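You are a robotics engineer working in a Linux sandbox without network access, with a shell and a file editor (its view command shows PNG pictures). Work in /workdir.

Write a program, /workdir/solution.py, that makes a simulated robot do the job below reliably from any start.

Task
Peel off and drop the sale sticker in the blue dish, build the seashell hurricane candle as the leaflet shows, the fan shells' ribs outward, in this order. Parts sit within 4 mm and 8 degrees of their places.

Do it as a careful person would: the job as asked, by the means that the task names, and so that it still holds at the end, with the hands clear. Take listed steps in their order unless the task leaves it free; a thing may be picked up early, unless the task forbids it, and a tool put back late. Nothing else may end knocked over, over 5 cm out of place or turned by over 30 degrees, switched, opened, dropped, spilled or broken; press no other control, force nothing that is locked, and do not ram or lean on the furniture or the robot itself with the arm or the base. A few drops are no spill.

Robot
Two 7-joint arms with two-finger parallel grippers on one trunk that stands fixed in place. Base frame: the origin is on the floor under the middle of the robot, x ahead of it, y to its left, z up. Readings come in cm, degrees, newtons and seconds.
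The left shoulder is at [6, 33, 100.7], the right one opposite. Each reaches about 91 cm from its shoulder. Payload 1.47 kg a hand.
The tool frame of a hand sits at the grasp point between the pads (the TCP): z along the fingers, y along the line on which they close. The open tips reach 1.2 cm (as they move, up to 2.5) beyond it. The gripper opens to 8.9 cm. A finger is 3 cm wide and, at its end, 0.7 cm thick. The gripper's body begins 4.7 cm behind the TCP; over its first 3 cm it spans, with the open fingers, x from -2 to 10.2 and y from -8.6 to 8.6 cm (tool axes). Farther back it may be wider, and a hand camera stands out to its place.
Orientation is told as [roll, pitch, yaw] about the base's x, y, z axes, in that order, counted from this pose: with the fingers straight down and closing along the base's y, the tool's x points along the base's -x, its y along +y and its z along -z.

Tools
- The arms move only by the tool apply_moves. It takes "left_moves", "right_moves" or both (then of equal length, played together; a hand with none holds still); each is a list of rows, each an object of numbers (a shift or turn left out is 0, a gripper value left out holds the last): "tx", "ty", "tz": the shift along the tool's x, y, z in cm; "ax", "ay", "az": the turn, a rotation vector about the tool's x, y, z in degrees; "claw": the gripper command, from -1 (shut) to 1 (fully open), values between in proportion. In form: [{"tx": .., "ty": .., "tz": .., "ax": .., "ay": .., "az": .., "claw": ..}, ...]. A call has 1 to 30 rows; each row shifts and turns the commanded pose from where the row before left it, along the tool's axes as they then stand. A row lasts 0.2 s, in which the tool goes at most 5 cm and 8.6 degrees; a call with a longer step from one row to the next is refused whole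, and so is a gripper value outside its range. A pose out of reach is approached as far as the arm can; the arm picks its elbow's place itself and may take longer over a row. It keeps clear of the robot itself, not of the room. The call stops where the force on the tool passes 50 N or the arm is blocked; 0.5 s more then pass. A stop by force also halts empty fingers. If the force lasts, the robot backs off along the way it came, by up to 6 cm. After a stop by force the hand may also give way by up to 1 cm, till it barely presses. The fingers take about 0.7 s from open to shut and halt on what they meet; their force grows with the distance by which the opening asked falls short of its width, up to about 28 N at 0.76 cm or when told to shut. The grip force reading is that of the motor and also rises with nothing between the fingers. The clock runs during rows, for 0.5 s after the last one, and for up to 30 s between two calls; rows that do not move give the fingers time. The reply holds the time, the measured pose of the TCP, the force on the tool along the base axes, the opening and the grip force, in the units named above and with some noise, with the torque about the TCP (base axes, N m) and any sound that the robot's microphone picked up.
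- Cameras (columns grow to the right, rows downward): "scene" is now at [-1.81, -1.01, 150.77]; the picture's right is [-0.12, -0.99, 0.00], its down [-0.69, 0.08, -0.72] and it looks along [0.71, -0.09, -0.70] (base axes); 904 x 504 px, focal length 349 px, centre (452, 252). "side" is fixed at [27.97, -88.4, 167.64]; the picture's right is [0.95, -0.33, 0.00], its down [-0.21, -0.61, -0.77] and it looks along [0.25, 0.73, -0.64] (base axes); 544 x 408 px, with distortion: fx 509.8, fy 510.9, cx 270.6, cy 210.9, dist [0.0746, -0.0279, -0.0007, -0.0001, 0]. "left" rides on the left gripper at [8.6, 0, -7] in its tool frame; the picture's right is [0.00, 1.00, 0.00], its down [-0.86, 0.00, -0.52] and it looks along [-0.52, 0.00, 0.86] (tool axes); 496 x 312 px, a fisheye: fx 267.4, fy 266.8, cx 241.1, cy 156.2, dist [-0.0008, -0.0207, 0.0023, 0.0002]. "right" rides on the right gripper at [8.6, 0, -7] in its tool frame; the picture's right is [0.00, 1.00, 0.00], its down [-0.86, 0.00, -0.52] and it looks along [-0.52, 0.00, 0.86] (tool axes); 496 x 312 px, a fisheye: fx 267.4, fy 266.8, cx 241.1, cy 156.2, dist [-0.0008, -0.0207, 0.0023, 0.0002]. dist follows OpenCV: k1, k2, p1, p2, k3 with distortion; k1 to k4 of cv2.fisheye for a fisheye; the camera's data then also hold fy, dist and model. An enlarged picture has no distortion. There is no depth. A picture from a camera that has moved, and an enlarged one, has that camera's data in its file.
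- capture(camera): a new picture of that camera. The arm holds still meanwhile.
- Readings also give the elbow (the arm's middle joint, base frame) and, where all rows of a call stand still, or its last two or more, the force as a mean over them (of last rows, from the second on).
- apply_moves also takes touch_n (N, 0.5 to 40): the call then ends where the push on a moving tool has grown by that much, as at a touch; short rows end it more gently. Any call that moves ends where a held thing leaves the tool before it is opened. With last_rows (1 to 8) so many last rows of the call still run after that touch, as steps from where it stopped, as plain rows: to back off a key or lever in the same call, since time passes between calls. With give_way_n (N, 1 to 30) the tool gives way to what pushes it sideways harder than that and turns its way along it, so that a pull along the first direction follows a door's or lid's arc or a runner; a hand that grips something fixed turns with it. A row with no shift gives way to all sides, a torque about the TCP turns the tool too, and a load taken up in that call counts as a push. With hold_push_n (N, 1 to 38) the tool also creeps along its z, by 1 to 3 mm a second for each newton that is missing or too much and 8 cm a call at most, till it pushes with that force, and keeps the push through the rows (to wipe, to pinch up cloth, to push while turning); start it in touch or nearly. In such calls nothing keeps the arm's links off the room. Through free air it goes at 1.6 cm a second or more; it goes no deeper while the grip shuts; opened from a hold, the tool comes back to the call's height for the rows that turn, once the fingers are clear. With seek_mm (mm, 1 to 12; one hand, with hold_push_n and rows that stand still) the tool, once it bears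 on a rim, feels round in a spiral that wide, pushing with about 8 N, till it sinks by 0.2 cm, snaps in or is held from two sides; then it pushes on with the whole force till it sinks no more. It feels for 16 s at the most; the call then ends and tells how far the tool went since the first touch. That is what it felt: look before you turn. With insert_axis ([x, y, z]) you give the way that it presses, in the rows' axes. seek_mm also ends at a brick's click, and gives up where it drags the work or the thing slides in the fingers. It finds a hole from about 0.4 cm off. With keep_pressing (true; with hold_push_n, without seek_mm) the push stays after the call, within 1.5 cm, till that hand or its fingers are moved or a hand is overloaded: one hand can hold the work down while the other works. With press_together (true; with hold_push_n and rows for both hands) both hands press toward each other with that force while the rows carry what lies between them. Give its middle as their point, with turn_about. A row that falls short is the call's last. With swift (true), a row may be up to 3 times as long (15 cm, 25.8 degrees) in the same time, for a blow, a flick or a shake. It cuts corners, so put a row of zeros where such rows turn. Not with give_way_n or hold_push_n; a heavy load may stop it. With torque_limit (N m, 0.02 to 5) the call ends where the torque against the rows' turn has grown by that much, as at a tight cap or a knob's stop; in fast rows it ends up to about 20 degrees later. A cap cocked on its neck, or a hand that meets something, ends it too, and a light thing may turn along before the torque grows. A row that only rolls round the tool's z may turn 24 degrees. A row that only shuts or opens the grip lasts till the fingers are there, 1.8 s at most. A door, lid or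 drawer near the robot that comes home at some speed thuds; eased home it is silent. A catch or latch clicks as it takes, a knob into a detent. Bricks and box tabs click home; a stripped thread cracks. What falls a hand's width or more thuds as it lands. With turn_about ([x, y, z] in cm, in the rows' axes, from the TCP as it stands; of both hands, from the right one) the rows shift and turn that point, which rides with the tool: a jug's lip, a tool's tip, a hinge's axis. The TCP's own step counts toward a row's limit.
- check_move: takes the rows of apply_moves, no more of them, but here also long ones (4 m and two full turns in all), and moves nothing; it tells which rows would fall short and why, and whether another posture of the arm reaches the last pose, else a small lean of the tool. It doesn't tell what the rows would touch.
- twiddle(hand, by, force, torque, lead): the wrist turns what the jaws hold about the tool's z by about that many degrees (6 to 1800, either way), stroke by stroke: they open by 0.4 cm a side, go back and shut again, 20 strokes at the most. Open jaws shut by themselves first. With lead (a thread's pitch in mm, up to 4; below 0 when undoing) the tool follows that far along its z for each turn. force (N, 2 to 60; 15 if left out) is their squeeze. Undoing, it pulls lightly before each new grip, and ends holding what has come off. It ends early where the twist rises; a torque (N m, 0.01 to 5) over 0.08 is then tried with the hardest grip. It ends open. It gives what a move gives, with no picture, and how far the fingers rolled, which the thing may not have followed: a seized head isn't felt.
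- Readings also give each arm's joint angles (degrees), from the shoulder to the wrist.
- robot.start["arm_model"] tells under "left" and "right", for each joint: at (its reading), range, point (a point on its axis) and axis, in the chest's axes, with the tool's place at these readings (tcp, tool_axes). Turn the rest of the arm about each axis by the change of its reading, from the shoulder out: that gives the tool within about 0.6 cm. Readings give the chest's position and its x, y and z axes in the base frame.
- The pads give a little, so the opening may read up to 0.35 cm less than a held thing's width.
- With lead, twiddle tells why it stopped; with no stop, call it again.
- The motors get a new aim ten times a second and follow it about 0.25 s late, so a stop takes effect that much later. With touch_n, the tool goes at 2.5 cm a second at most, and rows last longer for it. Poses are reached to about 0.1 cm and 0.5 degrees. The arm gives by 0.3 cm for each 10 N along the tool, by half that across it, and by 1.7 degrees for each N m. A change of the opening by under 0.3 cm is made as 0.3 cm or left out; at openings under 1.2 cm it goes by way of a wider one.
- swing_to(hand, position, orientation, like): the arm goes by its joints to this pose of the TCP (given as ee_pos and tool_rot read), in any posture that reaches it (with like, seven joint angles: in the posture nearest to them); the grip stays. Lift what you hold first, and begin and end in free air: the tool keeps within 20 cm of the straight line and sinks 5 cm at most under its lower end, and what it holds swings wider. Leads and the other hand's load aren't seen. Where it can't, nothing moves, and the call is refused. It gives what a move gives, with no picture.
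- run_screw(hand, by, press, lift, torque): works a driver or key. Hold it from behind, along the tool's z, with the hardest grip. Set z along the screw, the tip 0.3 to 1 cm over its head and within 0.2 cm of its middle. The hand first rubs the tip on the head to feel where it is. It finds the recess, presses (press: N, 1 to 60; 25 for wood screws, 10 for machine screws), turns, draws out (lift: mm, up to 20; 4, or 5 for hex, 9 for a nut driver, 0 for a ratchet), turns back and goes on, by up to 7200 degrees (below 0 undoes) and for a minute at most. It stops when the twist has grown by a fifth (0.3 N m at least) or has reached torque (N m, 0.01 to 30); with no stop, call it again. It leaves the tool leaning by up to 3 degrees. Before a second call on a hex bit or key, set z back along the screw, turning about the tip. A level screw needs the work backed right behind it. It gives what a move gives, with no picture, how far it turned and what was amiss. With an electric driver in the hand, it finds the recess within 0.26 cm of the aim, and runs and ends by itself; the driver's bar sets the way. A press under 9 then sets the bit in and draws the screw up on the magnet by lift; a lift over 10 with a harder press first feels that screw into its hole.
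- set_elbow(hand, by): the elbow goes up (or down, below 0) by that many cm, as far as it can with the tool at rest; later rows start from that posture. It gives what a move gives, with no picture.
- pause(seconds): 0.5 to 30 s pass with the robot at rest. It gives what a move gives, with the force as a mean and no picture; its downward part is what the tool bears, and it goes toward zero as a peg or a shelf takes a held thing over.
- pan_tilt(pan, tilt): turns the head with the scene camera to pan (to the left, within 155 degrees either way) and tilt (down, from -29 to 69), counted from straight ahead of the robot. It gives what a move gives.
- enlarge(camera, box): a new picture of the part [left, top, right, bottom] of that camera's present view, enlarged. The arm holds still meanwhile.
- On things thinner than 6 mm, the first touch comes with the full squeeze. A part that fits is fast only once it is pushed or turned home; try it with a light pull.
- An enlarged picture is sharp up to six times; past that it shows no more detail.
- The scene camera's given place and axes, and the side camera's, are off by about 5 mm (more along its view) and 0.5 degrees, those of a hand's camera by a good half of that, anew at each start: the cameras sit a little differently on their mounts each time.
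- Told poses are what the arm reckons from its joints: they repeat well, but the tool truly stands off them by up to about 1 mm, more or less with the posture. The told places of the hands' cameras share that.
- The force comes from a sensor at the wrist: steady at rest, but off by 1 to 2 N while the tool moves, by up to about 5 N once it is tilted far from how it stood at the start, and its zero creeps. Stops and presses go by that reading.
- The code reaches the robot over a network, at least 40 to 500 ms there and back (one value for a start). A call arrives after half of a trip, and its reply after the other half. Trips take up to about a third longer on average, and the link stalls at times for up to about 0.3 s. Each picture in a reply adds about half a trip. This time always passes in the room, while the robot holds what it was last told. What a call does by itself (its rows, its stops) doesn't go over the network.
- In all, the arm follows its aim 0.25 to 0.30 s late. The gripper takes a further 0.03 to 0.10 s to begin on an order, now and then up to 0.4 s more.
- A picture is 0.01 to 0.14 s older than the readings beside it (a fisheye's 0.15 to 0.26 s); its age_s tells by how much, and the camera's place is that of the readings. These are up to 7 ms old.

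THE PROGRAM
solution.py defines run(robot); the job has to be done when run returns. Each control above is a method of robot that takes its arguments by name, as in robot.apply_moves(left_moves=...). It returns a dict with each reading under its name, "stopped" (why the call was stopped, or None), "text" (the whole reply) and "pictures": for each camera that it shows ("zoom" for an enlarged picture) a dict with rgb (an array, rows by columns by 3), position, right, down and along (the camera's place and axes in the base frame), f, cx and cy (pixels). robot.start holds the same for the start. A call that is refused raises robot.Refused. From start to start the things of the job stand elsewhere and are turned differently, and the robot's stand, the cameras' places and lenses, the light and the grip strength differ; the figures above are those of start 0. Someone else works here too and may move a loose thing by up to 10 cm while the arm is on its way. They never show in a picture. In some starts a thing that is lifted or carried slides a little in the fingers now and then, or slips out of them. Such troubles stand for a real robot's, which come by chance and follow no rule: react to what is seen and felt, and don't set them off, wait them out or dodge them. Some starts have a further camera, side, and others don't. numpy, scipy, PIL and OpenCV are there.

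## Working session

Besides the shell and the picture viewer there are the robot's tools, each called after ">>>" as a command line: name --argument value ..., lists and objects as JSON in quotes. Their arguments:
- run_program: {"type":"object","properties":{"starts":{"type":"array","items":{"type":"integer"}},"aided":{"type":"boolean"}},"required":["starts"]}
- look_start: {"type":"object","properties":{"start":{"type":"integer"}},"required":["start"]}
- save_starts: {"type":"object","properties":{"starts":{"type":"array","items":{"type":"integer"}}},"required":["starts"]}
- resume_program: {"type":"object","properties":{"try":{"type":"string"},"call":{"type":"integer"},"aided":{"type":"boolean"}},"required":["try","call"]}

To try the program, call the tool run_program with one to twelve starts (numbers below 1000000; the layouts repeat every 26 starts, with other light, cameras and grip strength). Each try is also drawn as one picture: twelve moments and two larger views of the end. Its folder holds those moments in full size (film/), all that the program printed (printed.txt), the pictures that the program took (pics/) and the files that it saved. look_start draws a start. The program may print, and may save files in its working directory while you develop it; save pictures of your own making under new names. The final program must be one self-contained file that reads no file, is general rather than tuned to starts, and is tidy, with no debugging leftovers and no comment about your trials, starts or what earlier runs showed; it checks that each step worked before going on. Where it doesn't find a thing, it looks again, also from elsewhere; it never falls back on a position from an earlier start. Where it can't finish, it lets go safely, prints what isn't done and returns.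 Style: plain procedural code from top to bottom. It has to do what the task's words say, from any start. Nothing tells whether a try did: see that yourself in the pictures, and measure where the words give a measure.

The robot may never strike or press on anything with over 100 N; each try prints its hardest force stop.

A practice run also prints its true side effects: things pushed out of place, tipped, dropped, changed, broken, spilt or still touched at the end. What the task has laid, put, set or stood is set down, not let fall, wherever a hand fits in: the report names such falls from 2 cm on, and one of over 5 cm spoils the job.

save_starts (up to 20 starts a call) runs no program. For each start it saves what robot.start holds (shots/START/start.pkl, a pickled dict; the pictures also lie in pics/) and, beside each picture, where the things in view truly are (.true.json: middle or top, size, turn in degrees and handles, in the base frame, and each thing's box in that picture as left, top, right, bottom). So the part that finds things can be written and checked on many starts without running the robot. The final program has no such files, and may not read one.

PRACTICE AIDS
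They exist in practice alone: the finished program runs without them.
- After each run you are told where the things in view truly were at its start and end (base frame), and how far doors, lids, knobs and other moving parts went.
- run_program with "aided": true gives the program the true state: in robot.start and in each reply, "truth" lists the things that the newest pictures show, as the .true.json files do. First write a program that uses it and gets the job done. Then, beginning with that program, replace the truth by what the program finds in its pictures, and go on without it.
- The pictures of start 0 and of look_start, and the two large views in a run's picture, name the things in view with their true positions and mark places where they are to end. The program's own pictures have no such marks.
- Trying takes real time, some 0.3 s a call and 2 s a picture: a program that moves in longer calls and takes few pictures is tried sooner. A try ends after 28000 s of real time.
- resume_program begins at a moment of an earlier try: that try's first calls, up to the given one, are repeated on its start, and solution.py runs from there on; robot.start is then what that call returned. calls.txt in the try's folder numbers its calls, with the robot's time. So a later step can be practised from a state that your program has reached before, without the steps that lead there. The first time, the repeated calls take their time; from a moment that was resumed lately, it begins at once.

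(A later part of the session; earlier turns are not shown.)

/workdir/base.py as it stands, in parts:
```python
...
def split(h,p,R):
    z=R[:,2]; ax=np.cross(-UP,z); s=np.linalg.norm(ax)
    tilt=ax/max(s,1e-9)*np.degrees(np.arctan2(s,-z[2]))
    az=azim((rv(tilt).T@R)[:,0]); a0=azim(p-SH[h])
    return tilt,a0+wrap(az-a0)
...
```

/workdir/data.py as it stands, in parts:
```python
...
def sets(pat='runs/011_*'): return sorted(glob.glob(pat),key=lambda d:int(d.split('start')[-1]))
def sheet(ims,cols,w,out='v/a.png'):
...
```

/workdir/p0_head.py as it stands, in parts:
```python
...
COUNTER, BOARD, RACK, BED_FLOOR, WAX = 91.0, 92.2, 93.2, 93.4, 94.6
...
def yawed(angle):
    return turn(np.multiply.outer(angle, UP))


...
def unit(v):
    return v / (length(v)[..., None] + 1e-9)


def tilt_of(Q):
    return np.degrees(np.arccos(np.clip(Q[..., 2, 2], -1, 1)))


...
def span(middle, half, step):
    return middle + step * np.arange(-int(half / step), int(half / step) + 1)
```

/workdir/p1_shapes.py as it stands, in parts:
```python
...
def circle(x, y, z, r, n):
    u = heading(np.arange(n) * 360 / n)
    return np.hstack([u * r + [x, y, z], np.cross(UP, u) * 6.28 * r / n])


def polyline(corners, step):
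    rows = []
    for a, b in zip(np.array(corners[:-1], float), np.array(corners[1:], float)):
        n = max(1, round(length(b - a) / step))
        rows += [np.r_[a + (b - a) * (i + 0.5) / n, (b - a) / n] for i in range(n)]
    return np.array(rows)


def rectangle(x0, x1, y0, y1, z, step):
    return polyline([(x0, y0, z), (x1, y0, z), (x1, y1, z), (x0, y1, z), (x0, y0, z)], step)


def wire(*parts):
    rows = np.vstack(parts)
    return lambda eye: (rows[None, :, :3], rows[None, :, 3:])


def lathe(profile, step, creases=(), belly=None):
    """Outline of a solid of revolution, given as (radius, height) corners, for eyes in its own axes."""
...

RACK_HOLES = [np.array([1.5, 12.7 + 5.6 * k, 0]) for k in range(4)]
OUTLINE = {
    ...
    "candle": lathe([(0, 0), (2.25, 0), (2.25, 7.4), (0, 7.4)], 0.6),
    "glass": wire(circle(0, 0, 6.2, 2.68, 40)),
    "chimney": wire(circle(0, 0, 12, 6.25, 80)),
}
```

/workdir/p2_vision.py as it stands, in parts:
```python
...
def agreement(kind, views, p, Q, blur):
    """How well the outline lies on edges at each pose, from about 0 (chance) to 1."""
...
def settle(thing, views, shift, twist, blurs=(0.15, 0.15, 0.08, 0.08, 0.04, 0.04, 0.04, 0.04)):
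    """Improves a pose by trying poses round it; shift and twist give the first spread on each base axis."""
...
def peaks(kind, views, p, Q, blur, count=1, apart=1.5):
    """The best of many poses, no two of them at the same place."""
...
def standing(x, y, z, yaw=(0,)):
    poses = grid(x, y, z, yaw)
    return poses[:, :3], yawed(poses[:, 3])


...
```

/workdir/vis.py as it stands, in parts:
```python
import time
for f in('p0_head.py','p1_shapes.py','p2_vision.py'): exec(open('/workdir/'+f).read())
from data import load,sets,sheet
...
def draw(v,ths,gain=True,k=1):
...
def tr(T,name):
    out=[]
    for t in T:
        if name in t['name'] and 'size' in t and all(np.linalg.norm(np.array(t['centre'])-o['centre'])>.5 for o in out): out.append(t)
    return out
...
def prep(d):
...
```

```bash
cd /workdir && cat ex3.py ex4.py ex6.py data.py t7.py t4.py; head -c 5000 tab.txt
```

```text
def run(robot):
    init(robot)
    go('left',[28,42,120],ori(90)); go('right',[28,-42,120],ori(-90)); look(); T0=S['T']
    g=np.array(things('small glass')[0]['centre']); na=things('small glass')[0]['yaw']+270; n=dirv(na)
    dish=np.array(things('dish')[0]['centre'])
    R=ori(na+180,15); tip=np.r_[g[:2],96.2]; p=tip-R[:,2]*ext(5.6)
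    go('right',p+[0,0,10],R,w=7.5); show('right','hover'); print('truth in move' ,'truth' in S['r'])
    go('right',p,R,touch_n=5); show('right','down')
    jaw('right',0); show('right','grip')
    go('right',p+[0,0,12]); show('right','lift')
    G=np.array([44,-6,106.]); Rg=ori(-90,15+15)
    go('right',G-Rg[:,2]*ext(5.6),Rg,settle=2); show('right','at peel')
    Q=Rg@R.T; tab=G+Q@(n*3.2+[0,0,92.2+7.9-96.2]); print('tab',tab)
    zoom('scene',tab,9); print(brief(things('small glass')[0]),brief(things('sticker')[0]))
    Rl=ori(180,0,30); print(Rl[:,2])
    pl=tab-Rl[:,2]*(2.5-1.2)
    go('left',pl-Rl[:,2]*10,Rl,w=2.2); show('left','pre')
    go('left',pl-Rl[:,2]*3,Rl,settle=2); show('left','pre2'); zoom('left',tab,4)
    go('left',pl,Rl,settle=2,touch_n=4); show('left','at tab'); zoom('scene',tab,9); zoom('left',tab,4)
    jaw('left',0); show('left','pinch'); zoom('scene',tab,6)
    out=Q@n; dn=-Q@UP
    for k,(a,b) in enumerate(((1.0,.6),(1.8,1.8),(2.6,2.8),(3.4,3.8),(4.6,4.4),(7,4.4))):
        go('left',pl+out*a+dn*b,Rl,step=.3,settle=3); show('left','peel%d'%k); zoom('scene',tab+[0,2,-2],6); print(brief(things('small glass')[0]),[brief(t) for t in things('sticker')])
    go('left',pl+[0,12,0]); 
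    Rd=ori(180); go('left',dish+[0,0,14],Rd,settle=2); zoom('scene',dish+[0,0,6],9)
    go('left',dish+[0,0,7.5],Rd,settle=2);zoom('scene',dish+[0,0,3],6); jaw('left',4); show('left','open'); go('left',dish+[0,0,14],settle=2);zoom('scene',dish+[0,0,4],9); print([brief(t) for t in things('sticker')])
    go('right',p+[0,0,10],R); go('right',p+[0,0,1],R); go('right',p-[0,0,.5],R,touch_n=4,step=.3); show('right','set')
    jaw('right',7.5); go('right',p+[0,0,10]); go('right',[28,-42,120],ori(-90))
    bed=np.array(things('wax bed',T0)[0]['centre'])
    fans=sorted([np.array(t['centre']) for t in things('fan shell',T0)],key=lambda c:c[1])
    for k,(f,sa,err) in enumerate(zip(fans,(180,90,0,270),((0,0),(.1,0),(0,.2),(.2,-.2)))):
        best=min(((max(abs(reach('left',f,ori(a))[1]),abs(reach('left',bed,ori(a+sa-180))[1])),a) for a in(0,180)))
        a=best[1]; R=ori(a); p=np.r_[f[:2],92.2+2.6+2.5]
        go('left',p+[0,0,8],R,w=2.4); go('left',p,R,touch_n=5); show('left','fan down'); jaw('left',0); show('left','grip')
        go('left',p+[0,0,2],step=.5); go('left',p+[0,0,7]); zoom('left',pose('left')[0]-[0,0,3.5],3); print(brief(near('fan shell',p+[0,0,4])))
        q=bed+dirv(sa)*4.55+[err[0],err[1],0]; q[2]=p[2]+1.2; Rq=ori(a+sa-180)
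        go('left',q+[0,0,5],Rq); go('left',q+[0,0,1.7],Rq,settle=2); show('left','hover'); zoom('left',q-[0,0,3],5); print(q,brief(near('fan shell',q)))
        zoom('scene',q-[0,0,3],4)
        go('left',q-[0,0,.3],Rq,step=.2,touch_n=3); show('left','ins')
        if pose('left')[0][2]>q[2]+.4:
            rows('left',[{'tx':0}]*5,hold_push_n=6,seek_mm=4); show('left','seek')
        jaw('left',2.2); go('left',q+[0,0,6]); look(); print(brief(near('fan shell',q)),brief(things('wax bed')[0]))
def cur(name,p): return brief(near(name,p,S['r']['truth']))
def run(robot):
    init(robot); look(); T0=S['T']
    bed=np.array(things('wax bed',T0)[0]['centre'])
    fans=sorted([np.array(t['centre']) for t in things('fan shell',T0)],key=lambda c:c[1])
    for k,(f,sa,err) in enumerate(zip(fans,(180,90,0,270),((0,0),(.1,0),(0,.2),(.2,-.2)))):
        best=min(((max(abs(reach('left',f,ori(a))[1]),abs(reach('left',bed,ori(a+sa-180))[1])),a) for a in(90,270)))
        a=best[1]; R=ori(a); p=np.r_[f[:2],92.2+2.5+2.5]
        go('left',p+[0,0,7],R,w=2.4); go('left',p+[0,0,2.5],R);go('left',p,R,touch_n=5); show('left','fan down'); jaw('left',0); show('left','grip')
        go('left',p+[0,0,2],step=.5); go('left',p+[0,0,7],settle=1); zoom('left',pose('left')[0]-[0,0,3.5],3); print(pose('left')[0],cur('fan shell',p+[0,0,4]))
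        q=bed+dirv(sa)*4.55+[err[0],err[1],0]; q[2]=p[2]+1.2; Rq=ori(a+sa-180)
        go('left',q+[0,0,5],Rq); go('left',q+[0,0,1.7],Rq,settle=2); show('left','hover'); zoom('left',q-[0,0,3],5); print(q,cur('fan shell',q))
        zoom('scene',q-[0,0,3],4)
        go('left',q-[0,0,.3],Rq,step=.2,touch_n=3); show('left','ins');print(cur('fan shell',q))
        if pose('left')[0][2]>q[2]+.4:
            rows('left',[{'tx':0}]*5,hold_push_n=6,seek_mm=4); show('left','seek');print(cur('fan shell',q))
        jaw('left',2.2); go('left',q+[0,0,6]); print(cur('fan shell',q),cur('wax bed',q))
    sp=sorted([np.array(t['centre']) for t in things('spiral',T0)],key=lambda c:c[0])
    for k,(f,sa,err,h) in enumerate(zip(sp,(45,135,225,315),((0,0),(.1,0),(0,.2),(.2,-.2)),(2.2,2.2,1.8,2.4))):
        R=ori(-90); p=np.r_[f[:2],f[2]-2.8+h+2.5]
        go('left',p+[0,0,8],R,w=3.4); go('left',p+[0,0,3.8],R);go('left',p,R,touch_n=5); show('left','sp down'); jaw('left',0); show('left','grip'); print(cur('spiral',p))
        go('left',p+[0,0,2],step=.5); go('left',p+[0,0,10],settle=1); zoom('left',pose('left')[0]-[0,0,3.5],3); print(pose('left')[0],cur('spiral',p+[0,0,7]))
        q=bed+dirv(sa)*4.55+[err[0],err[1],0]; q[2]=93.4+h+2.5
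        Rq=ori(min((sa+90,sa-90),key=lambda a:abs(reach('left',q,ori(a))[1])))
        go('left',q+[0,0,7],Rq); go('left',q+[0,0,1.7],Rq,settle=2); show('left','hover'); zoom('left',q-[0,0,3],5); print(q,cur('spiral',q))
        zoom('scene',q-[0,0,3],4)
        go('left',q-[0,0,.3],Rq,step=.2,touch_n=3); show('left','ins');print(cur('spiral',q))
        if pose('left')[0][2]>q[2]+.4:
            rows('left',[{'tx':0}]*5,hold_push_n=6,seek_mm=4); show('left','seek');print(cur('spiral',q))
        jaw('left',2.8); go('left',q+[0,0,6]); print(cur('spiral',q),cur('wax bed',q))
    go('left',[35,30,115],ori(-30))
    g=np.array(things('small glass',T0)[0]['centre']); R=ori(90); p=np.r_[g[:2],98.4-1.5+ext(5.6)]
    go('right',p+[0,0,8],R,w=7); go('right',p,R,touch_n=5); jaw('right',0); show('right','glass'); go('right',p+[0,0,8],settle=1); zoom('right',p+[0,0,3],5)
    q=np.r_[bed[:2],p[2]+1.2]; go('right',q+[0,0,7]); go('right',q+[0,0,1.7],settle=2); zoom('right',q-[0,0,6],7); zoom('scene',q-[0,0,5],6); print(cur('small glass',q))
    go('right',q-[0,0,.3],step=.2,touch_n=3); show('right','ins'); print(cur('small glass',q))
    if pose('right')[0][2]>q[2]+.4:
        rows('right',[{'tx':0}]*5,hold_push_n=6,seek_mm=4); show('right','seek');print(cur('small glass',q))
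    jaw('right',6.4); go('right',q+[0,0,8]); go('right',[35,-30,115],ori(30))
    c=np.array(things('candle',T0)[0]['centre']); R=ori(-90); p=np.r_[c[:2],99.7-1.3+ext(4.5)]
    go('left',p+[0,0,6],R,w=6); go('left',p,R,touch_n=5); jaw('left',4.3); show('left','candle'); go('left',p+[0,0,8.5],settle=1); zoom('left',p+[0,0,3],5)
    q=np.r_[bed[:2],p[2]+1.2+.6]; go('left',q+[0,0,6.5],settle=2); zoom('left',q-[0,0,2],7); zoom('scene',q-[0,0,2],6); print(cur('candle',q))
    go('left',q-[0,0,.6],step=.4,touch_n=3); show('left','ins'); print(cur('candle',q))
    jaw('left',5.5); go('left',q+[0,0,5]); go('left',[30,40,118],ori(0))
    ch=np.array(things('chimney',T0)[0]['centre']); print(things('chimney',T0))
    zoom('scene',ch,10)
    axis=np.array([0,-np.sin(np.radians(8)),np.cos(np.radians(8))]); Q=rv([8,0,0])
    R=Q@ori(90); p=ch+axis*6+np.array([-6.25,0,0])
    go('right',p+axis*6,R,w=3,settle=2); zoom('right',ch+axis*5,10); go('right',p,R,touch_n=4); show('right','chim down'); jaw('right',0); show('right','grip'); print(cur('chimney',p))
    go('right',p+[0,0,3],step=.5); go('right',p+[0,0,11],ori(90),settle=2); show('right','up');print(cur('chimney',p)); zoom('right',ch+[0,0,11],10)
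    q=np.r_[bed[:2]+[-6.25,0],93.4+12]; go('right',q+[0,0,10],settle=2); show('right','over'); print(cur('chimney',q));zoom('scene',bed+[0,0,12],13)
    go('right',q+[0,0,6],step=.5,touch_n=3,settle=2); zoom('scene',bed+[0,0,8],11)
    go('right',q-[0,0,.6],step=.5,touch_n=3); show('right','ins'); print(cur('chimney',q)); jaw('right',1.5); go('right',q+[0,0,5]); go('right',[28,-42,120],ori(0)); zoom('scene',bed+[0,0,5],9)
def run(robot):
    init(robot); log=[]; T0=S['T']
    def keep(tag,h,z,P=None): log.append(dict(tag=tag,hand=h,pic=z,P=P,pose=pose(h) if h in SH else None,opening=S['r'].get(h+'_opening'),joints=S['r'].get(h+'_joint angles')))
    def view(h,P,rel,d,hw,tag,zmin=103.5):
        v=viewpose(h,P,rel,d,zmin)
        if not v: print('noview',tag); return
        go(h,*v,settle=1); keep(tag,h,zoom(h,P,hw),P); return True
    go('left',[24,44,118],ori(100)); go('right',[24,-44,118],ori(-100))
    bed=np.array(things('wax bed',T0)[0]['centre'])
    S['r']=robot.pan_tilt(pan=float(azim(bed)),tilt=46); look(); keep('scene','scene',S['scene']); T=S['T']
    keep('sbed','scene',zoom('scene',bed,9))
    keep('sleft','scene',zoom('scene',bed+[3,25,1],13)); keep('sright','scene',zoom('scene',bed+[2,-25,3],13))
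    al={}
    for TT in(T0,T):
        for t in things('',TT): al[(t['name'],tuple(t['centre']))]=t
    al=list(al.values()); C=lambda n:[np.array(t['centre']) for t in al if n in t['name']]
    for h in('right','left'):
        for rel in(135,-135):
            view(h,bed+[0,0,1.2],rel,24,8,'bed',106)
            keep('fingers',h,robot.capture(camera=h)['pictures'][h])
        if h=='right':
            view(h,C('small glass')[0]+[0,0,2],-135,24,6,'glass',106.5); view(h,C('small glass')[0]+[0,0,2],135,24,6,'glass',106.5)
            view(h,C('chimney')[0]+[0,0,4],135,28,11,'chimney',108)
            for p in C('spiral')+C('candle'):
                if p[1]<bed[1]:
                    for rel in(135,-135): view(h,p,rel,22,5,'spiral' if p[2]<95.5 else 'candle',106)
            go('right',[24,-44,118],ori(-100))
        else:
            f=np.mean(C('fan shell'),0)
            view(h,f+[-4,2,0],-140,34,19,'region',107); view(h,f+[-4,2,0],140,34,19,'region',107)
            view(h,f,140,24,11,'fans')
            for k,p in enumerate([p for p in C('spiral') if p[1]>bed[1]]):
                for rel in((135,-135) if k%2==0 else (-135,135)): view(h,p,rel,20,4.5,'spiral',102.5 if p[1]<bed[1]+31 else 106)
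            for p in C('candle'):
                if p[1]>bed[1]: view(h,p+[0,0,2],135,22,6,'candle')
    for l in log: l['pic']['rgb']=cv2.imencode('.png',l['pic']['rgb'])[1]
    pickle.dump((log,al),open('log.pkl','wb'))
import pickle,cv2,glob,numpy as np
np.set_printoptions(precision=2,suppress=True,linewidth=170)
def load(d):
    L,T=pickle.load(open(d+'/log.pkl','rb'))
    for l in L: l['pic']['rgb']=cv2.imdecode(l['pic']['rgb'],1)
    return L,T
def sets(pat='runs/011_*'): return sorted(glob.glob(pat),key=lambda d:int(d.split('start')[-1]))
def sheet(ims,cols,w,out='v/a.png'):
    ims=[cv2.resize(im,(w,int(im.shape[0]*w/im.shape[1])),interpolation=cv2.INTER_AREA) for im in ims]; rows=[]
    for i in range(0,len(ims),cols):
        g=ims[i:i+cols]; h=max(a.shape[0] for a in g)
        g=[np.pad(a,((0,h-a.shape[0]),(0,0),(0,0))) for a in g]
        while len(g)<cols: g.append(np.zeros_like(g[0]))
        rows.append(np.hstack(g))
    cv2.imwrite(out,np.vstack(rows)[:,:,::-1])
from vis import *
ims=[]
for d in sets():
    by,T,bed,bd=prep(d); sp=tr(T,'spiral'); t0=time.time()
    for name,views in(('scene',by('sleft')),('all',by('sleft','region'))):
        t0=time.time()
        P=peaks('spiral',views,*standing(span(bd['p'][0]+4,17,.2),span(bd['p'][1]+25,15,.2),[COUNTER,BOARD]),.08,9,1.6)
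        P=[settle(p,views,[.15,.15,0],[0,0,0],(.08,.04,.04)) for p in P]
        lab=lambda p:'*' if min(length(p['p']+p['Q'][:,2]*2.8-t['centre']) for t in sp)<.5 else ''
        print(d[-2:],name,'upright',sum(t['tilt']<5 for t in sp),' '.join('%.2f%s'%(p['score'],lab(p)) for p in P),'%.1fs'%(time.time()-t0))
    for t in sp:
        c=np.array(t['centre']); close=[v for v in by('spiral') if length(v['aim']-c)<.3]
        g=grid(span(0,.3,.3),span(0,.3,.3),span(0,.3,.3),np.arange(0,360,10),[0,45,60,75,90,100]); Q=leaning(g[:,3],g[:,4])
        p=peaks('spiral',close,c+g[:,:3]-Q[:,:,2]*2.8,Q,.1)[0]; p=settle(p,close,[.15]*3,[4,4,4])
        print('    ',p['p']+p['Q'][:,2]*2.8-c,'tilt %.1f/%d az %.0f'%(tilt_of(p['Q']),t['tilt'],azimuth(p['Q'][:,2])),*['%.2f'%agreement('spiral',[v],p['p'][None],p['Q'][None],.04)[0] for v in close+by('sleft','region')])
        if t['tilt']>5 or len(ims)<2: ims+=[draw(v,[p])[100:400,100:400] for v in close]
sheet(ims,6,300)
from vis import *
import pickle
cal=pickle.load(open('cal.pkl','rb'))
def ortho(v,O,U,W,ur,wr,k=90,g=1):
    u,w=np.meshgrid(np.arange(ur[0],ur[1],1/k),np.arange(wr[1],wr[0],-1/k))
    q=pixels(v,np.array(O)+u[...,None]*np.array(U)+w[...,None]*np.array(W)).astype('float32')
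    im=cv2.remap(v['rgb'],q[...,0],q[...,1],cv2.INTER_CUBIC)
    im=(im*(230/np.percentile(im,99))).clip(0,255).astype('uint8')
    for a in np.arange(np.ceil(ur[0]),ur[1],g):
        X=int(round((a-ur[0])*k)); im[::(3 if a%(2*g)==0 else 9),X]=(0,0,255)
        if a%(2*g)==0: cv2.putText(im,'%d'%a,(X,12),0,.45,(255,0,0))
    for a in np.arange(np.ceil(wr[0]),wr[1],g):
        Y=int(round((wr[1]-a)*k)); im[min(Y,len(im)-1),::(3 if a%(2*g)==0 else 9)]=(0,0,255)
        if a%(2*g)==0: cv2.putText(im,'%d'%a,(2,Y),0,.45,(255,0,0))
    return im
if __name__=='__main__':
  ims=[]
  for d in('runs/011_start11','runs/011_start9'):
    S['correction'],bed,bd=cal[d]; L,T=load(d); V=[mk(l) for l in L if l['tag']!='fingers']; c=tr(T,'board')[0]['centre']
    v=[v for v in V if v['tag']=='sleft'][0]
    ims.append(ortho(v,[c[0],c[1],93.2],[0,1,0],[-1,0,0],(8,35),(-13,3),34))
    v=[v for v in V if v['tag']=='region'][0]
    ims.append(ortho(v,[c[0],c[1],93.2],[0,1,0],[-1,0,0],(8,35),(-13,3),34))
  sheet(ims,2,918)
== 0 ['scene', 'right', 'left', 'side'] [0.0, 0.01, 100.69] [-6.9, 44.2] [34.77, 18.0, 120.81] [36.09, -15.4, 119.65]
   blue dish              [45.6, 27.4, 93.1] [8.4, 8.2, 1.9] yaw 4.0 tilt 24 [90.4, 95.7]
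   brown spiral shell     [50.7, 19.4, 95.0] [2.1, 2.0, 5.6] yaw -113.0 tilt 0 [92.2, 97.8]
   brown spiral shell     [51.8, 14.0, 95.0] [2.1, 2.0, 5.6] yaw -135.0 tilt 0 [92.2, 97.8]
   brown spiral shell     [54.6, 29.1, 93.8] [2.1, 2.0, 5.6] yaw -178.0 tilt 0 [91.0, 96.6]
   brown spiral shell     [68.1, 13.8, 93.8] [2.1, 2.0, 5.6] yaw -176.0 tilt 0 [91.0, 96.6]
   glass chimney          [60.5, -40.7, 97.8] [12.8, 12.8, 12.0] yaw -64.0 tilt 8 [90.8, 104.8]
   pink fan shell         [61.2, 6.7, 94.4] [3.7, 1.0, 4.4] yaw -90.0 tilt 0 [92.2, 96.6]
   pink fan shell         [61.2, 12.3, 94.4] [3.7, 1.0, 4.4] yaw -90.0 tilt 0 [92.2, 96.6]
   pink fan shell         [61.2, 17.9, 94.4] [3.7, 1.0, 4.4] yaw -90.0 tilt 0 [92.2, 96.6]
   pink fan shell         [61.2, 23.5, 94.4] [3.7, 1.0, 4.4] yaw -90.0 tilt 0 [92.2, 96.6]
   project board          [53.8, -6.0, 92.1] [66.0, 22.6, 2.2] yaw -90.0 tilt 0 [91.0, 93.2]
   sale sticker           [42.2, -21.3, 97.9] [1.8, 4.6, 0.6] yaw -132.0 tilt 90 [95.6, 100.2]
   small glass            [44.4, -23.3, 95.3] [5.6, 5.6, 6.2] yaw -132.0 tilt 0 [92.2, 98.4]
   tall orange candle     [46.8, 8.0, 95.9] [4.5, 4.5, 7.5] yaw -90.0 tilt 0 [92.2, 99.7]
   wax bed                [53.8, -6.0, 93.4] [15.0, 15.0, 2.4] yaw -90.0 tilt 0 [92.2, 94.6]
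   wax pouring pitcher    [54.0, 42.0, 99.1] [14.4, 9.9, 12.6] yaw -130.0 tilt 0 [92.8, 105.4]
== 1 ['scene', 'right', 'left', 'side'] [-0.01, 0.0, 100.69] [0.2, 46.2] [33.55, 20.17, 120.93] [37.85, -10.08, 121.99]
   blue dish              [42.4, 27.0, 93.2] [8.4, 8.2, 1.9] yaw -89.0 tilt 0 [92.2, 94.1]
   brown spiral shell     [50.6, 19.2, 95.0] [2.1, 2.0, 5.6] yaw -89.0 tilt 0 [92.2, 97.8]
   brown spiral shell     [50.7, 13.6, 95.0] [2.1, 2.0, 5.6] yaw -89.0 tilt 0 [92.2, 97.8]
   brown spiral shell     [59.8, 29.0, 95.0] [2.1, 2.0, 5.6] yaw 175.0 tilt 0 [92.2, 97.8]
   brown spiral shell     [61.6, 21.9, 93.8] [2.1, 2.0, 5.6] yaw -68.0 tilt 0 [91.0, 96.6]
   glass chimney          [53.1, -24.6, 98.2] [12.8, 12.8, 12.0] yaw -89.0 tilt 0 [92.2, 104.2]
   pink fan shell         [56.4, 24.8, 94.4] [3.7, 1.0, 4.4] yaw -89.0 tilt 0 [92.2, 96.6]
   pink fan shell         [56.4, 30.4, 94.4] [3.7, 1.0, 4.4] yaw -89.0 tilt 0 [92.2, 96.6]
   pink fan shell         [56.5, 13.6, 94.4] [3.7, 1.0, 4.4] yaw -89.0 tilt 0 [92.2, 96.6]
   pink fan shell         [56.5, 19.2, 94.4] [3.7, 1.0, 4.4] yaw -89.0 tilt 0 [92.2, 96.6]
   project board          [49.3, 0.9, 92.1] [66.0, 22.6, 2.2] yaw -89.0 tilt 0 [91.0, 93.2]
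   sale sticker           [38.8, -25.7, 97.9] [1.8, 4.6, 0.6] yaw -36.0 tilt 90 [95.6, 100.2]
   small glass            [40.6, -23.2, 95.3] [5.6, 5.6, 6.2] yaw -36.0 tilt 0 [92.2, 98.4]
   tall orange candle     [43.8, 15.9, 95.9] [4.5, 4.5, 7.5] yaw 164.0 tilt 0 [92.2, 99.7]
   wax bed                [49.3, 0.9, 93.4] [15.0, 15.0, 2.4] yaw -89.0 tilt 0 [92.2, 94.6]
   wax pouring pitcher    [49.0, 47.0, 99.1] [14.4, 9.9, 12.6] yaw -130.0 tilt 0 [92.8, 105.4]
== 2 ['scene', 'right', 'left', 'side'] [-0.01, 0.01, 100.69] [-13.6, 45.5] [38.02, 9.61, 121.74] [34.07, -19.4, 123.14]
   blue dish              [47.2, 19.9, 93.2] [8.4, 8.2, 1.9] yaw -13.0 tilt 0 [92.2, 94.1]
   brown spiral shell     [48.2, 10.0, 95.0] [2.1, 2.0, 5.6] yaw 109.0 tilt 0 [92.2, 97.8]
   brown spiral shell     [55.3, 12.9, 95.0] [2.1, 2.0, 5.6] yaw -90.0 tilt 0 [92.2, 97.8]
   brown spiral shell     [57.9, 23.5, 93.8] [2.1, 2.0, 5.6] yaw 39.0 tilt 0 [91.0, 96.6]
   brown spiral shell     [60.5, -24.9, 95.0] [2.1, 2.0, 5.6] yaw -5.0 tilt 0 [92.2, 97.8]
   glass chimney          [52.6, -38.1, 98.2] [12.8, 12.8, 12.0] yaw 51.0 tilt 0 [92.2, 104.2]
   pink fan shell         [61.2, 1.7, 94.4] [3.7, 1.0, 4.4] yaw -90.0 tilt 0 [92.2, 96.6]
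   pink fan shell         [61.2, 7.3, 94.4] [3.7, 1.0, 4.4] yaw -90.0 tilt 0 [92.2, 96.6]
   pink fan shell         [61.2, 12.9, 94.4] [3.7, 1.0, 4.4] yaw -90.0 tilt 0 [92.2, 96.6]
   pink fan shell         [61.2, 18.5, 94.4] [3.7, 1.0, 4.4] yaw -90.0 tilt 0 [92.2, 96.6]
   project board          [53.8, -11.0, 92.1] [66.0, 22.6, 2.2] yaw -90.0 tilt 0 [91.0, 93.2]
   sale sticker           [45.3, -24.8, 97.9] [1.8, 4.6, 0.6] yaw -90.0 tilt 90 [95.6, 100.2]
   small glass            [48.3, -24.8, 95.3] [5.6, 5.6, 6.2] yaw -90.0 tilt 0 [92.2, 98.4]
   tall orange candle     [44.4, 4.5, 95.9] [4.5, 4.5, 7.5] yaw 79.0 tilt 0 [92.2, 99.7]
   wax bed                [53.8, -11.0, 93.4] [15.0, 15.0, 2.4] yaw -90.0 tilt 0 [92.2, 94.6]
   wax pouring pitcher    [54.0, 37.0, 99.1] [14.4, 9.9, 12.6] yaw -130.0 tilt 0 [92.8, 105.4]
== 3 ['scene', 'right', 'left', 'side'] [0.01, -0.0, 100.68] [-6.5, 44.1] [36.23, 14.76, 120.42] [33.76, -19.88, 126.88]
   blue dish              [45.5, 20.5, 93.2] [8.4, 8.2, 1.9] yaw -63.0 tilt 0 [92.2, 94.1]
   brown spir
```

View /workdir/start0/pics/000_scene.png

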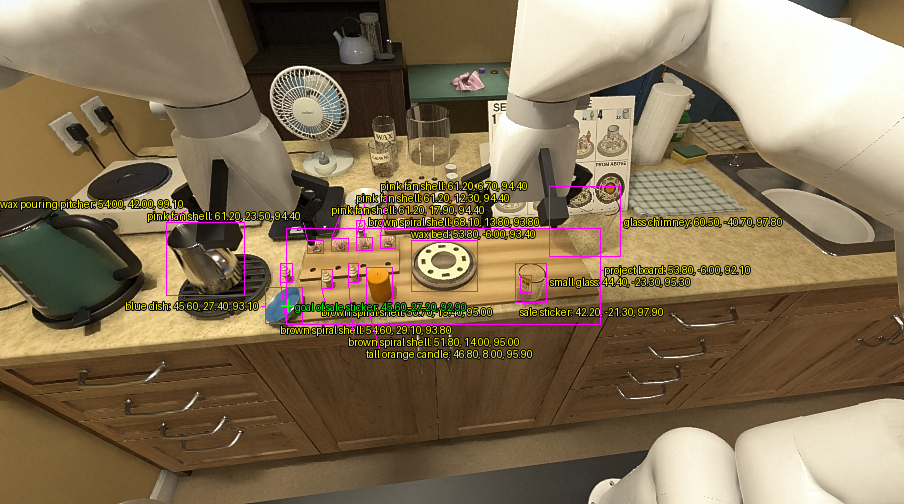

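```bash
cd /workdir && cat > t9.py <<'EOF'
from vis import *
ims=[]
for d in sets()[:4]:
    by,T,bed,bd=prep(d)
    ims+=[draw(v,[]) for v in by('sright')]
sheet(ims,2,760)
ims=[]
for d in sets():
    by,T,bed,bd=prep(d)
    ims+=[draw(v,[]) for v in by('glass','chimney')]
sheet(ims,6,290,'v/b.png')
EOF
python t9.py; python - <<'EOF'
import re
L=open('/workdir/tab.txt').read().split('== ')[1:]
for b in L:
    ls=b.split('\n'); n=ls[0].split()[0]
    def g(name):
        out=[]
        for l in ls:
            if name in l:
                m=re.search(r'\[([^\]]*)\].*yaw (\S+) tilt (\d+)',l)
                if m: out.append([float(x) for x in m.group(1).split(',')]+[float(m.group(2)),int(m.group(3))])
        return out
    bd=g('project board')[0]
    f=lambda t:'(%.0f,%.0f,%.1f%s)'%(t[0]-bd[0],t[1]-bd[1],t[2],' t%d'%t[4] if t[4]>1 else '')
    print(n,'B(%.0f,%.0f)'%tuple(bd[:2]),'bed',*map(f,g('wax bed')),'G',*map(f,g('small glass')),'n%d'%((g('small glass')[0][3]+270+180)%360-180),'Ch',*map(f,g('chimney')),'Ca',*map(f,g('candle')),'D',*map(f,g('blue dish')),'Sp',*map(f,g('spiral')))
EOF
```

```text
0 B(54,-6) bed (0,0,93.4) G (-9,-17,95.3) n138 Ch (7,-35,97.8 t8) Ca (-7,14,95.9) D (-8,33,93.1 t24) Sp (-3,25,95.0) (-2,20,95.0) (1,35,93.8) (14,20,93.8)
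1 B(49,1) bed (0,0,93.4) G (-9,-24,95.3) n-126 Ch (4,-26,98.2) Ca (-6,15,95.9) D (-7,26,93.2) Sp (1,18,95.0) (1,13,95.0) (10,28,95.0) (12,21,93.8)
2 B(54,-11) bed (0,0,93.4) G (-6,-14,95.3) n-180 Ch (-1,-27,98.2) Ca (-9,16,95.9) D (-7,31,93.2) Sp (-6,21,95.0) (2,24,95.0) (4,34,93.8) (7,-14,95.0)
3 B(54,-6) bed (0,0,93.4) G (-8,-21,95.3) n106 Ch (6,-33,97.9 t9) Ca (-7,14,95.9) D (-8,26,93.2) Sp (-2,15,95.0) (5,36,93.8) (12,18,93.8) (17,18,93.8)Traceback (most recent call last):
  File "<stdin>", line 12, in <module>
IndexError: list index out of range
```

```bash
cd /workdir && cat > tab2.py <<'EOF'
import re
L=open('/workdir/tab.txt').read().split('== ')[1:]
for b in L:
    ls=b.split('\n'); n=ls[0].split()[0]
    def g(name):
        out=[]
        for l in ls:
            if name in l:
                m=re.search(r'\[([^\]]*)\].*yaw (\S+) tilt (\d+)',l)
                if m: out.append([float(x) for x in m.group(1).split(',')]+[float(m.group(2)),int(m.group(3))])
        return out
    bd=g('project board')[0]
    f=lambda t:'(%.0f,%.0f,%.1f%s)'%(t[0]-bd[0],t[1]-bd[1],t[2],' t%d'%t[4] if t[4]>1 else '')
    f2=lambda t:'(%.0f,%.0f%s)'%(t[0]-bd[0],t[1]-bd[1],' t%d z%.1f'%(t[4],t[2]) if t[4]>1 else '')
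    print(n,'B(%.0f,%.0f)'%tuple(bd[:2]),'bed',*map(f2,g('wax bed')),'G',*map(f2,g('small glass')),['n%d'%((t[3]+270+180)%360-180) for t in g('small glass')],'Ch',*map(f2,g('chimney')),'Ca',*map(f2,g('candle')),'D',*map(f2,g('blue dish')),'Sp',*map(f2,g('spiral')))
EOF
python tab2.py
```

```text
0 B(54,-6) bed (0,0) G (-9,-17) ['n138'] Ch (7,-35 t8 z97.8) Ca (-7,14) D (-8,33 t24 z93.1) Sp (-3,25) (-2,20) (1,35) (14,20)
1 B(49,1) bed (0,0) G (-9,-24) ['n-126'] Ch (4,-26) Ca (-6,15) D (-7,26) Sp (1,18) (1,13) (10,28) (12,21)
2 B(54,-11) bed (0,0) G (-6,-14) ['n-180'] Ch (-1,-27) Ca (-9,16) D (-7,31) Sp (-6,21) (2,24) (4,34) (7,-14)
3 B(54,-6) bed (0,0) G (-8,-21) ['n106'] Ch (6,-33 t9 z97.9) Ca (-7,14) D (-8,26) Sp (-2,15) (5,36) (12,18) (17,18)Traceback (most recent call last):
  File "/workdir/tab2.py", line 12, in <module>
    bd=g('project board')[0]
       ~~~~~~~~~~~~~~~~~~^^^
IndexError: list index out of range
```

View /workdir/v/a.png

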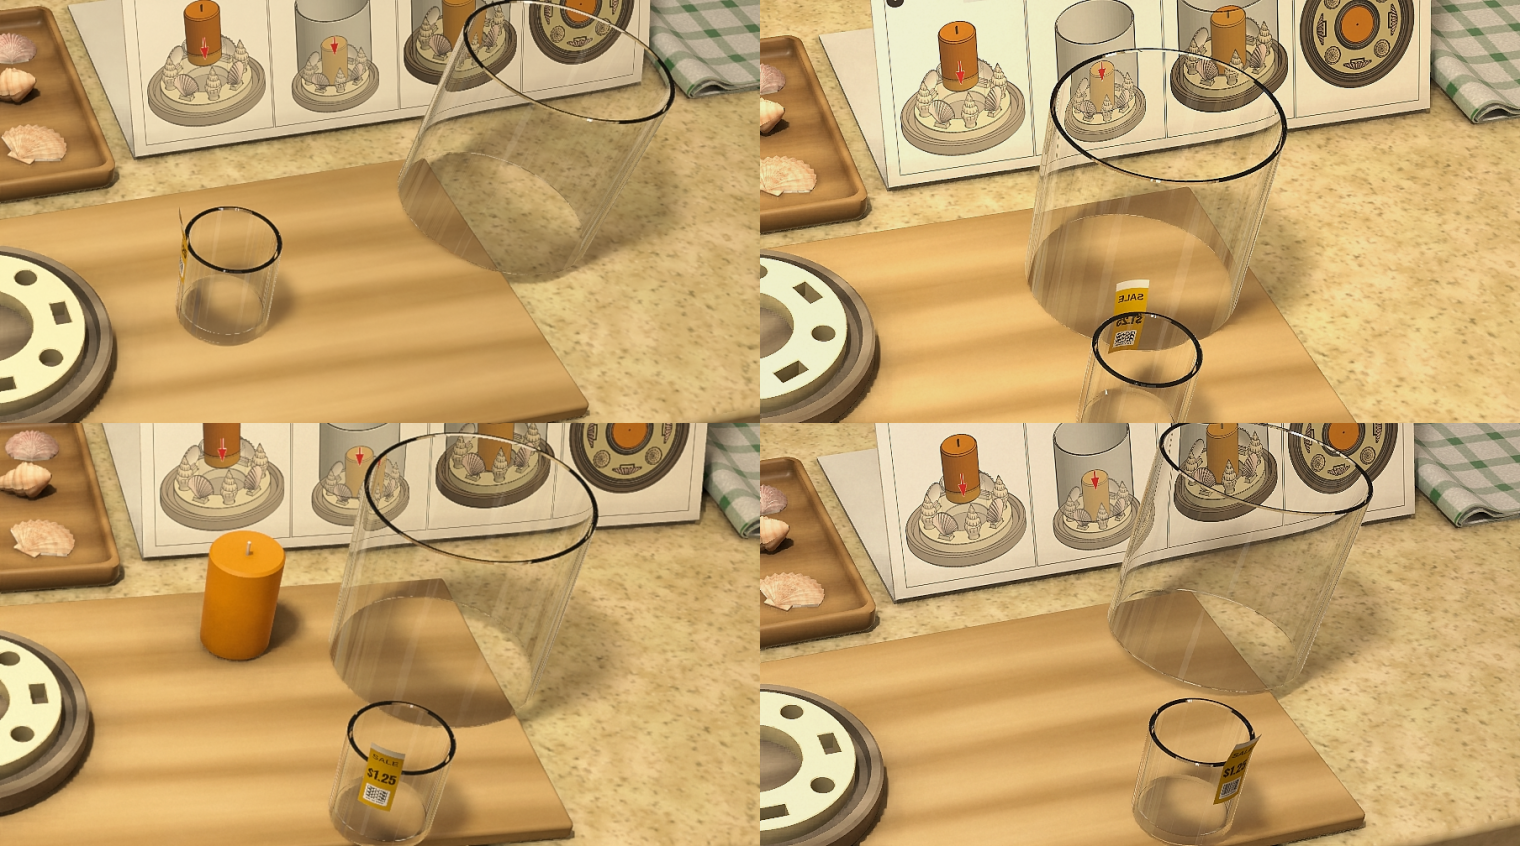

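View /workdir/v/b.png

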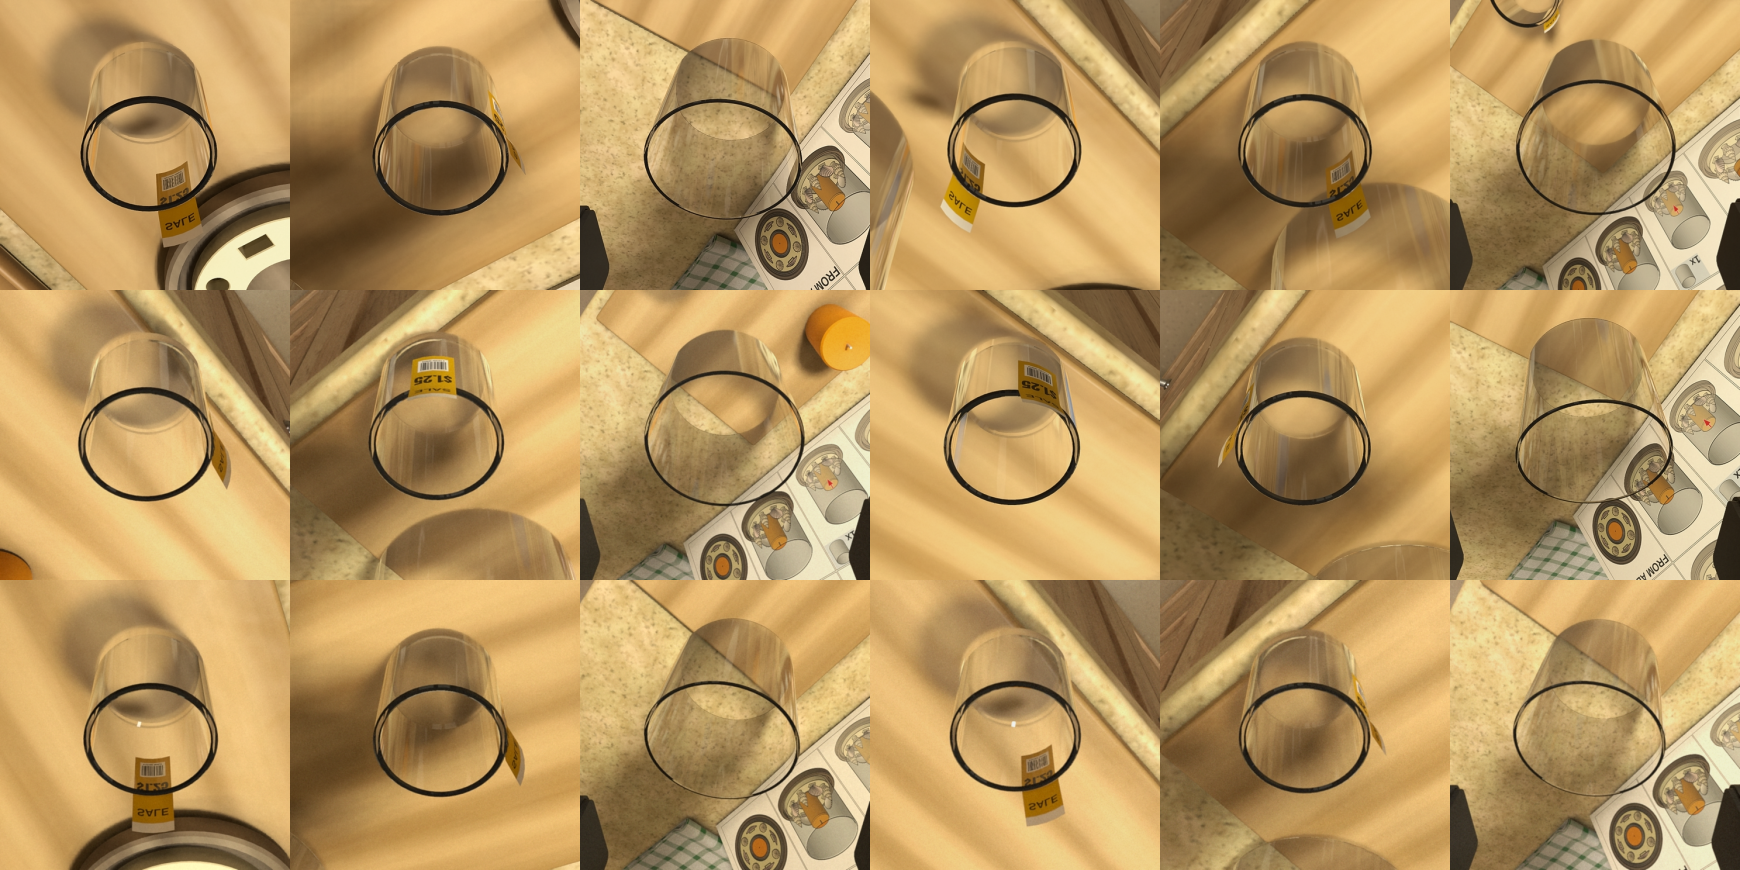

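```bash
cd /workdir && python - <<'EOF'
s=open('p1_shapes.py').read()
s=s.replace('''RACK_HOLES =''','''def beaker(radius, wall, height, step):
    """A clear vessel: a dark rim, and fainter sides and foot."""
    n = round(6.28 * radius / step)
    rings = wire(circle(0, 0, height, radius, n), circle(0, 0, height, radius - wall, n), circle(0, 0, 0, radius, n) * [1, 1, 1, .8, .8, .8])
    sides = lathe([(0, 0), (radius, 0), (radius, height), (0, height)], step)

    def outline(eye):
        (P, T), count = sides(eye), 2 * round(height / step)
        return [np.concatenate([a[:, :count], np.repeat(b, len(eye), 0)], 1) for a, b in zip((P, T), rings(eye))]
    return outline


def fan_outline():
    """The blade's rim and the peg; the bulge of the ribbed side (+x) shows only from the side."""
    half = [(0.8, 1.9), (1.75, 2.5), (1.82, 3.0), (1.5, 3.65), (0.9, 4.15), (0, 4.4)]
    rim = polyline([(-0.15, y, h) for y, h in half + [(-y, h) for y, h in half[-2::-1]]], 0.3)
    bulge = polyline([(-0.1, -1.75, 2.9), (0.35, -1.1, 2.9), (0.58, -0.4, 2.9), (0.58, 0.4, 2.9), (0.35, 1.1, 2.9), (-0.1, 1.75, 2.9)], 0.3)
    posts = [polyline([(x, y, 0), (x, y, 1.6)], 0.4) for x in (-0.4, 0.4) for y in (-0.8, 0.8)]
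    peg = np.vstack(posts + [rectangle(-0.4, 0.4, -0.8, 0.8, 0, 0.4)])
    rows = np.vstack([rim, bulge, peg])

    def outline(eye):
        v = unit(eye - [0, 0, 2.6])
        in_front = (peg[:, 0] * v[:, :1] > 0) & (abs(peg[:, 0]) > 0.39) | (peg[:, 1] * v[:, 1:2] > 0) & (abs(peg[:, 1]) > 0.79)
        weight = np.hstack([np.ones((len(v), len(rim))), np.repeat(np.clip(1.3 - 2.5 * abs(v[:, :1]), 0, 1), len(bulge), 1), 0.6 * in_front])
        return rows[None, :, :3], rows[:, 3:] * weight[..., None]
    return outline


RACK_HOLES =''')
s=s.replace('''    "glass": wire(circle(0, 0, 6.2, 2.68, 40)),
    "chimney": wire(circle(0, 0, 12, 6.25, 80)),
''','''    "fan": fan_outline(),
    "glass": beaker(2.8, 0.25, 6.2, 0.6),
    "chimney": beaker(6.4, 0.27, 12, 1),
''')
open('p1_shapes.py','w').write(s)
EOF
cat > t9.py <<'EOF'
from vis import *
ims=[]
for d in sets():
    by,T,bed,bd=prep(d); B=bd['p']
    t0=time.time()
    g=peaks('glass',by('sright'),*standing(span(B[0],17,.25),span(B[1]-22,20,.25),[COUNTER,BOARD]),.12,3)
    c=peaks('chimney',by('sright'),*standing(span(B[0],17,.4),span(B[1]-25,20,.4),[COUNTER,BOARD]),.25,3,3)
    print(d[-2:],'glass',['%.2f'%x['score'] for x in g],'chim',['%.2f'%x['score'] for x in c],'%.1fs'%(time.time()-t0))
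    err=lambda t,name,h:(t['p']+t['Q'][:,2]*h-tr(T,name)[0]['centre'],'tilt %.1f/%d'%(tilt_of(t['Q']),tr(T,name)[0]['tilt']),'%.2f'%t['score'])
    g=settle(g[0],by('sright'),[.2,.2,0],[0,0,0]); print('  g scene',*err(g,'small glass',3.1))
    g=settle(g,by('glass')[:1],[.2,.2,0],[0,0,0]); print('  g hand',*err(g,'small glass',3.1))
    g=settle(g,by('glass'),[.2,.2,.2],[1,1,0]); print('  g free',*err(g,'small glass',3.1))
    c=settle(c[0],by('sright'),[.5,.5,.5],[5,5,0],(.4,.3,.25,.2,.15,.15,.08,.08,.04,.04)); print('  c scene',*err(c,'chimney',6))
    c=settle(c,by('sright','chimney'),[.3,.3,.3],[2,2,0]); print('  c both',*err(c,'chimney',6))
    F=[]
    for t in tr(T,'fan shell'):
        f=settle(dict(kind='fan',p=np.array(t['centre'])-[0,0,2.2],Q=yawed(t['yaw']+270)),by('fans'),[.2,.2,0],[0,0,0]); F.append(f)
        print('  fan',f['p']+[0,0,2.2]-t['centre'],'%.2f'%f['score'],*['%.2f'%agreement('fan',[v],f['p'][None],f['Q'][None],.08)[0] for v in by('sleft','region')],end=';')
    print()
    if len(ims)<6: ims+=[draw(by('glass')[0],[g]),draw(by('chimney')[0],[c]),draw(by('fans')[0],F)]
sheet(ims,3,496)
EOF
python t9.py
```

```text
t8 glass ['0.71', '0.64', '0.34'] chim ['0.34', '0.21', '0.18'] 0.7s
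  g scene [ 1.04 -0.69 -1.2 ] tilt 0.0/0 0.75
  g hand [ 0.81  0.1  -1.2 ] tilt 0.0/0 0.41
  g free [ 0.43 -0.01 -0.52] tilt 1.2/0 0.59
  c scene [ 0.26 -0.57 -0.48] tilt 8.1/8 0.74
  c both [ 0.08 -0.43 -0.32] tilt 8.3/8 0.76
  fan [ 0.1  -0.07  0.  ] 0.38 0.08 0.40 0.39;  fan [ 0.03 -0.15  0.  ] 0.39 0.05 0.40 0.35;  fan [ 0.04 -0.33  0.  ] 0.34 0.07 0.28 0.37;  fan [ 0.06 -0.53  0.  ] 0.32 0.12 0.18 0.32;
t9 glass ['0.64', '0.61', '0.38'] chim ['0.56', '0.27', '0.24'] 0.7s
  g scene [ 1.38 -1.09 -1.2 ] tilt 0.0/0 0.68
  g hand [ 1.22 -0.29 -1.2 ] tilt 0.0/0 0.05
  g free [ 0.46 -0.02 -0.63] tilt 0.9/0 0.55
  c scene [ 0.34 -0.3  -0.12] tilt 1.1/0 0.77
  c both [ 0.06 -0.09  0.03] tilt 1.0/0 0.70
  fan [ 0.07 -0.12  0.  ] 0.54 0.15 0.37 0.23;  fan [ 0.03 -0.16  0.  ] 0.44 0.08 0.38 0.17;  fan [ 0.17 -0.53  0.  ] 0.44 0.06 0.13 0.26;  fan [ 0.25 -0.57  0.  ] 0.38 0.12 0.18 0.27;
11 glass ['0.62', '0.49', '0.44'] chim ['0.57', '0.25', '0.22'] 0.6s
  g scene [ 1.16 -0.68 -1.2 ] tilt 0.0/0 0.67
  g hand [ 0.9   0.09 -1.2 ] tilt 0.0/0 0.26
  g free [ 0.31  0.21 -0.68] tilt 0.6/0 0.55
  c scene [ 0.44 -0.2  -0.31] tilt 1.0/0 0.73
  c both [ 0.06 -0.   -0.06] tilt 0.8/0 0.68
  fan [0.22 0.21 0.  ] 0.46 0.39 0.33 0.43;  fan [ 0.21 -0.08  0.  ] 0.56 0.36 0.26 0.43;  fan [ 0.2  -0.14  0.  ] 0.44 0.36 0.30 0.44;  fan [ 0.24 -0.32  0.  ] 0.37 0.21 0.19 0.39;
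12 glass ['0.65', '0.65', '0.31'] chim ['0.37', '0.28', '0.19'] 0.6s
  g scene [ 1.44 -1.06 -1.2 ] tilt 0.0/0 0.68
  g hand [ 1.25 -0.27 -1.2 ] tilt 0.0/0 0.11
  g free [ 0.48  0.24 -0.71] tilt 1.9/0 0.49
  c scene [ 0.57 -0.4  -0.41] tilt 10.0/9 0.73
  c both [ 0.29 -0.18 -0.17] tilt 9.7/9 0.73
  fan [ 0.18 -0.06  0.  ] 0.45 0.42 0.42 0.44;  fan [ 0.2  -0.14  0.  ] 0.41 0.34 0.44 0.39;  fan [ 0.28 -0.41  0.  ] 0.37 0.14 0.19 0.40;  fan [ 0.29 -0.45  0.  ] 0.33 0.17 0.16 0.32;
13 glass ['0.71', '0.50', '0.28'] chim ['0.25', '0.20', '0.18'] 0.6s
  g scene [0.08 0.02 0.  ] tilt 0.0/0 0.73
  g hand [-0.03 -0.14  0.  ] tilt 0.0/0 0.78
  g free [ 0.02 -0.04 -0.21] tilt 0.6/0 0.77
  c scene [ 0.54 -0.17 -0.42] tilt 10.3/10 0.64
  c both [-0.02  0.21  0.01] tilt 10.8/10 0.64
  fan [0.16 0.04 0.  ] 0.43 0.36 0.38 0.45;  fan [ 0.14 -0.06  0.  ] 0.46 0.30 0.50 0.42;  fan [ 0.17 -0.19  0.  ] 0.45 0.22 0.43 0.41;  fan [ 0.18 -0.27  0.  ] 0.38 0.19 0.32 0.41;
16 glass ['0.68', '0.48', '0.35'] chim ['0.27', '0.21', '0.20'] 0.6s
  g scene [-0.15 -0.07  0.  ] tilt 0.0/0 0.71
  g hand [-0.03 -0.01  0.  ] tilt 0.0/0 0.75
  g free [ 0.   -0.02 -0.03] tilt 0.4/0 0.72
  c scene [ 0.4  -0.42 -0.45] tilt 10.6/10 0.69
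  c both [ 0.08 -0.16 -0.22] tilt 10.2/10 0.66
  fan [0.22 0.04 0.  ] 0.44 0.31 0.37 0.38;  fan [ 0.15 -0.01  0.  ] 0.41 0.25 0.48 0.32;  fan [ 0.09 -0.03  0.  ] 0.41 0.33 0.44 0.34;  fan [ 0.17 -0.34  0.  ] 0.38 0.28 0.46 0.31;
```

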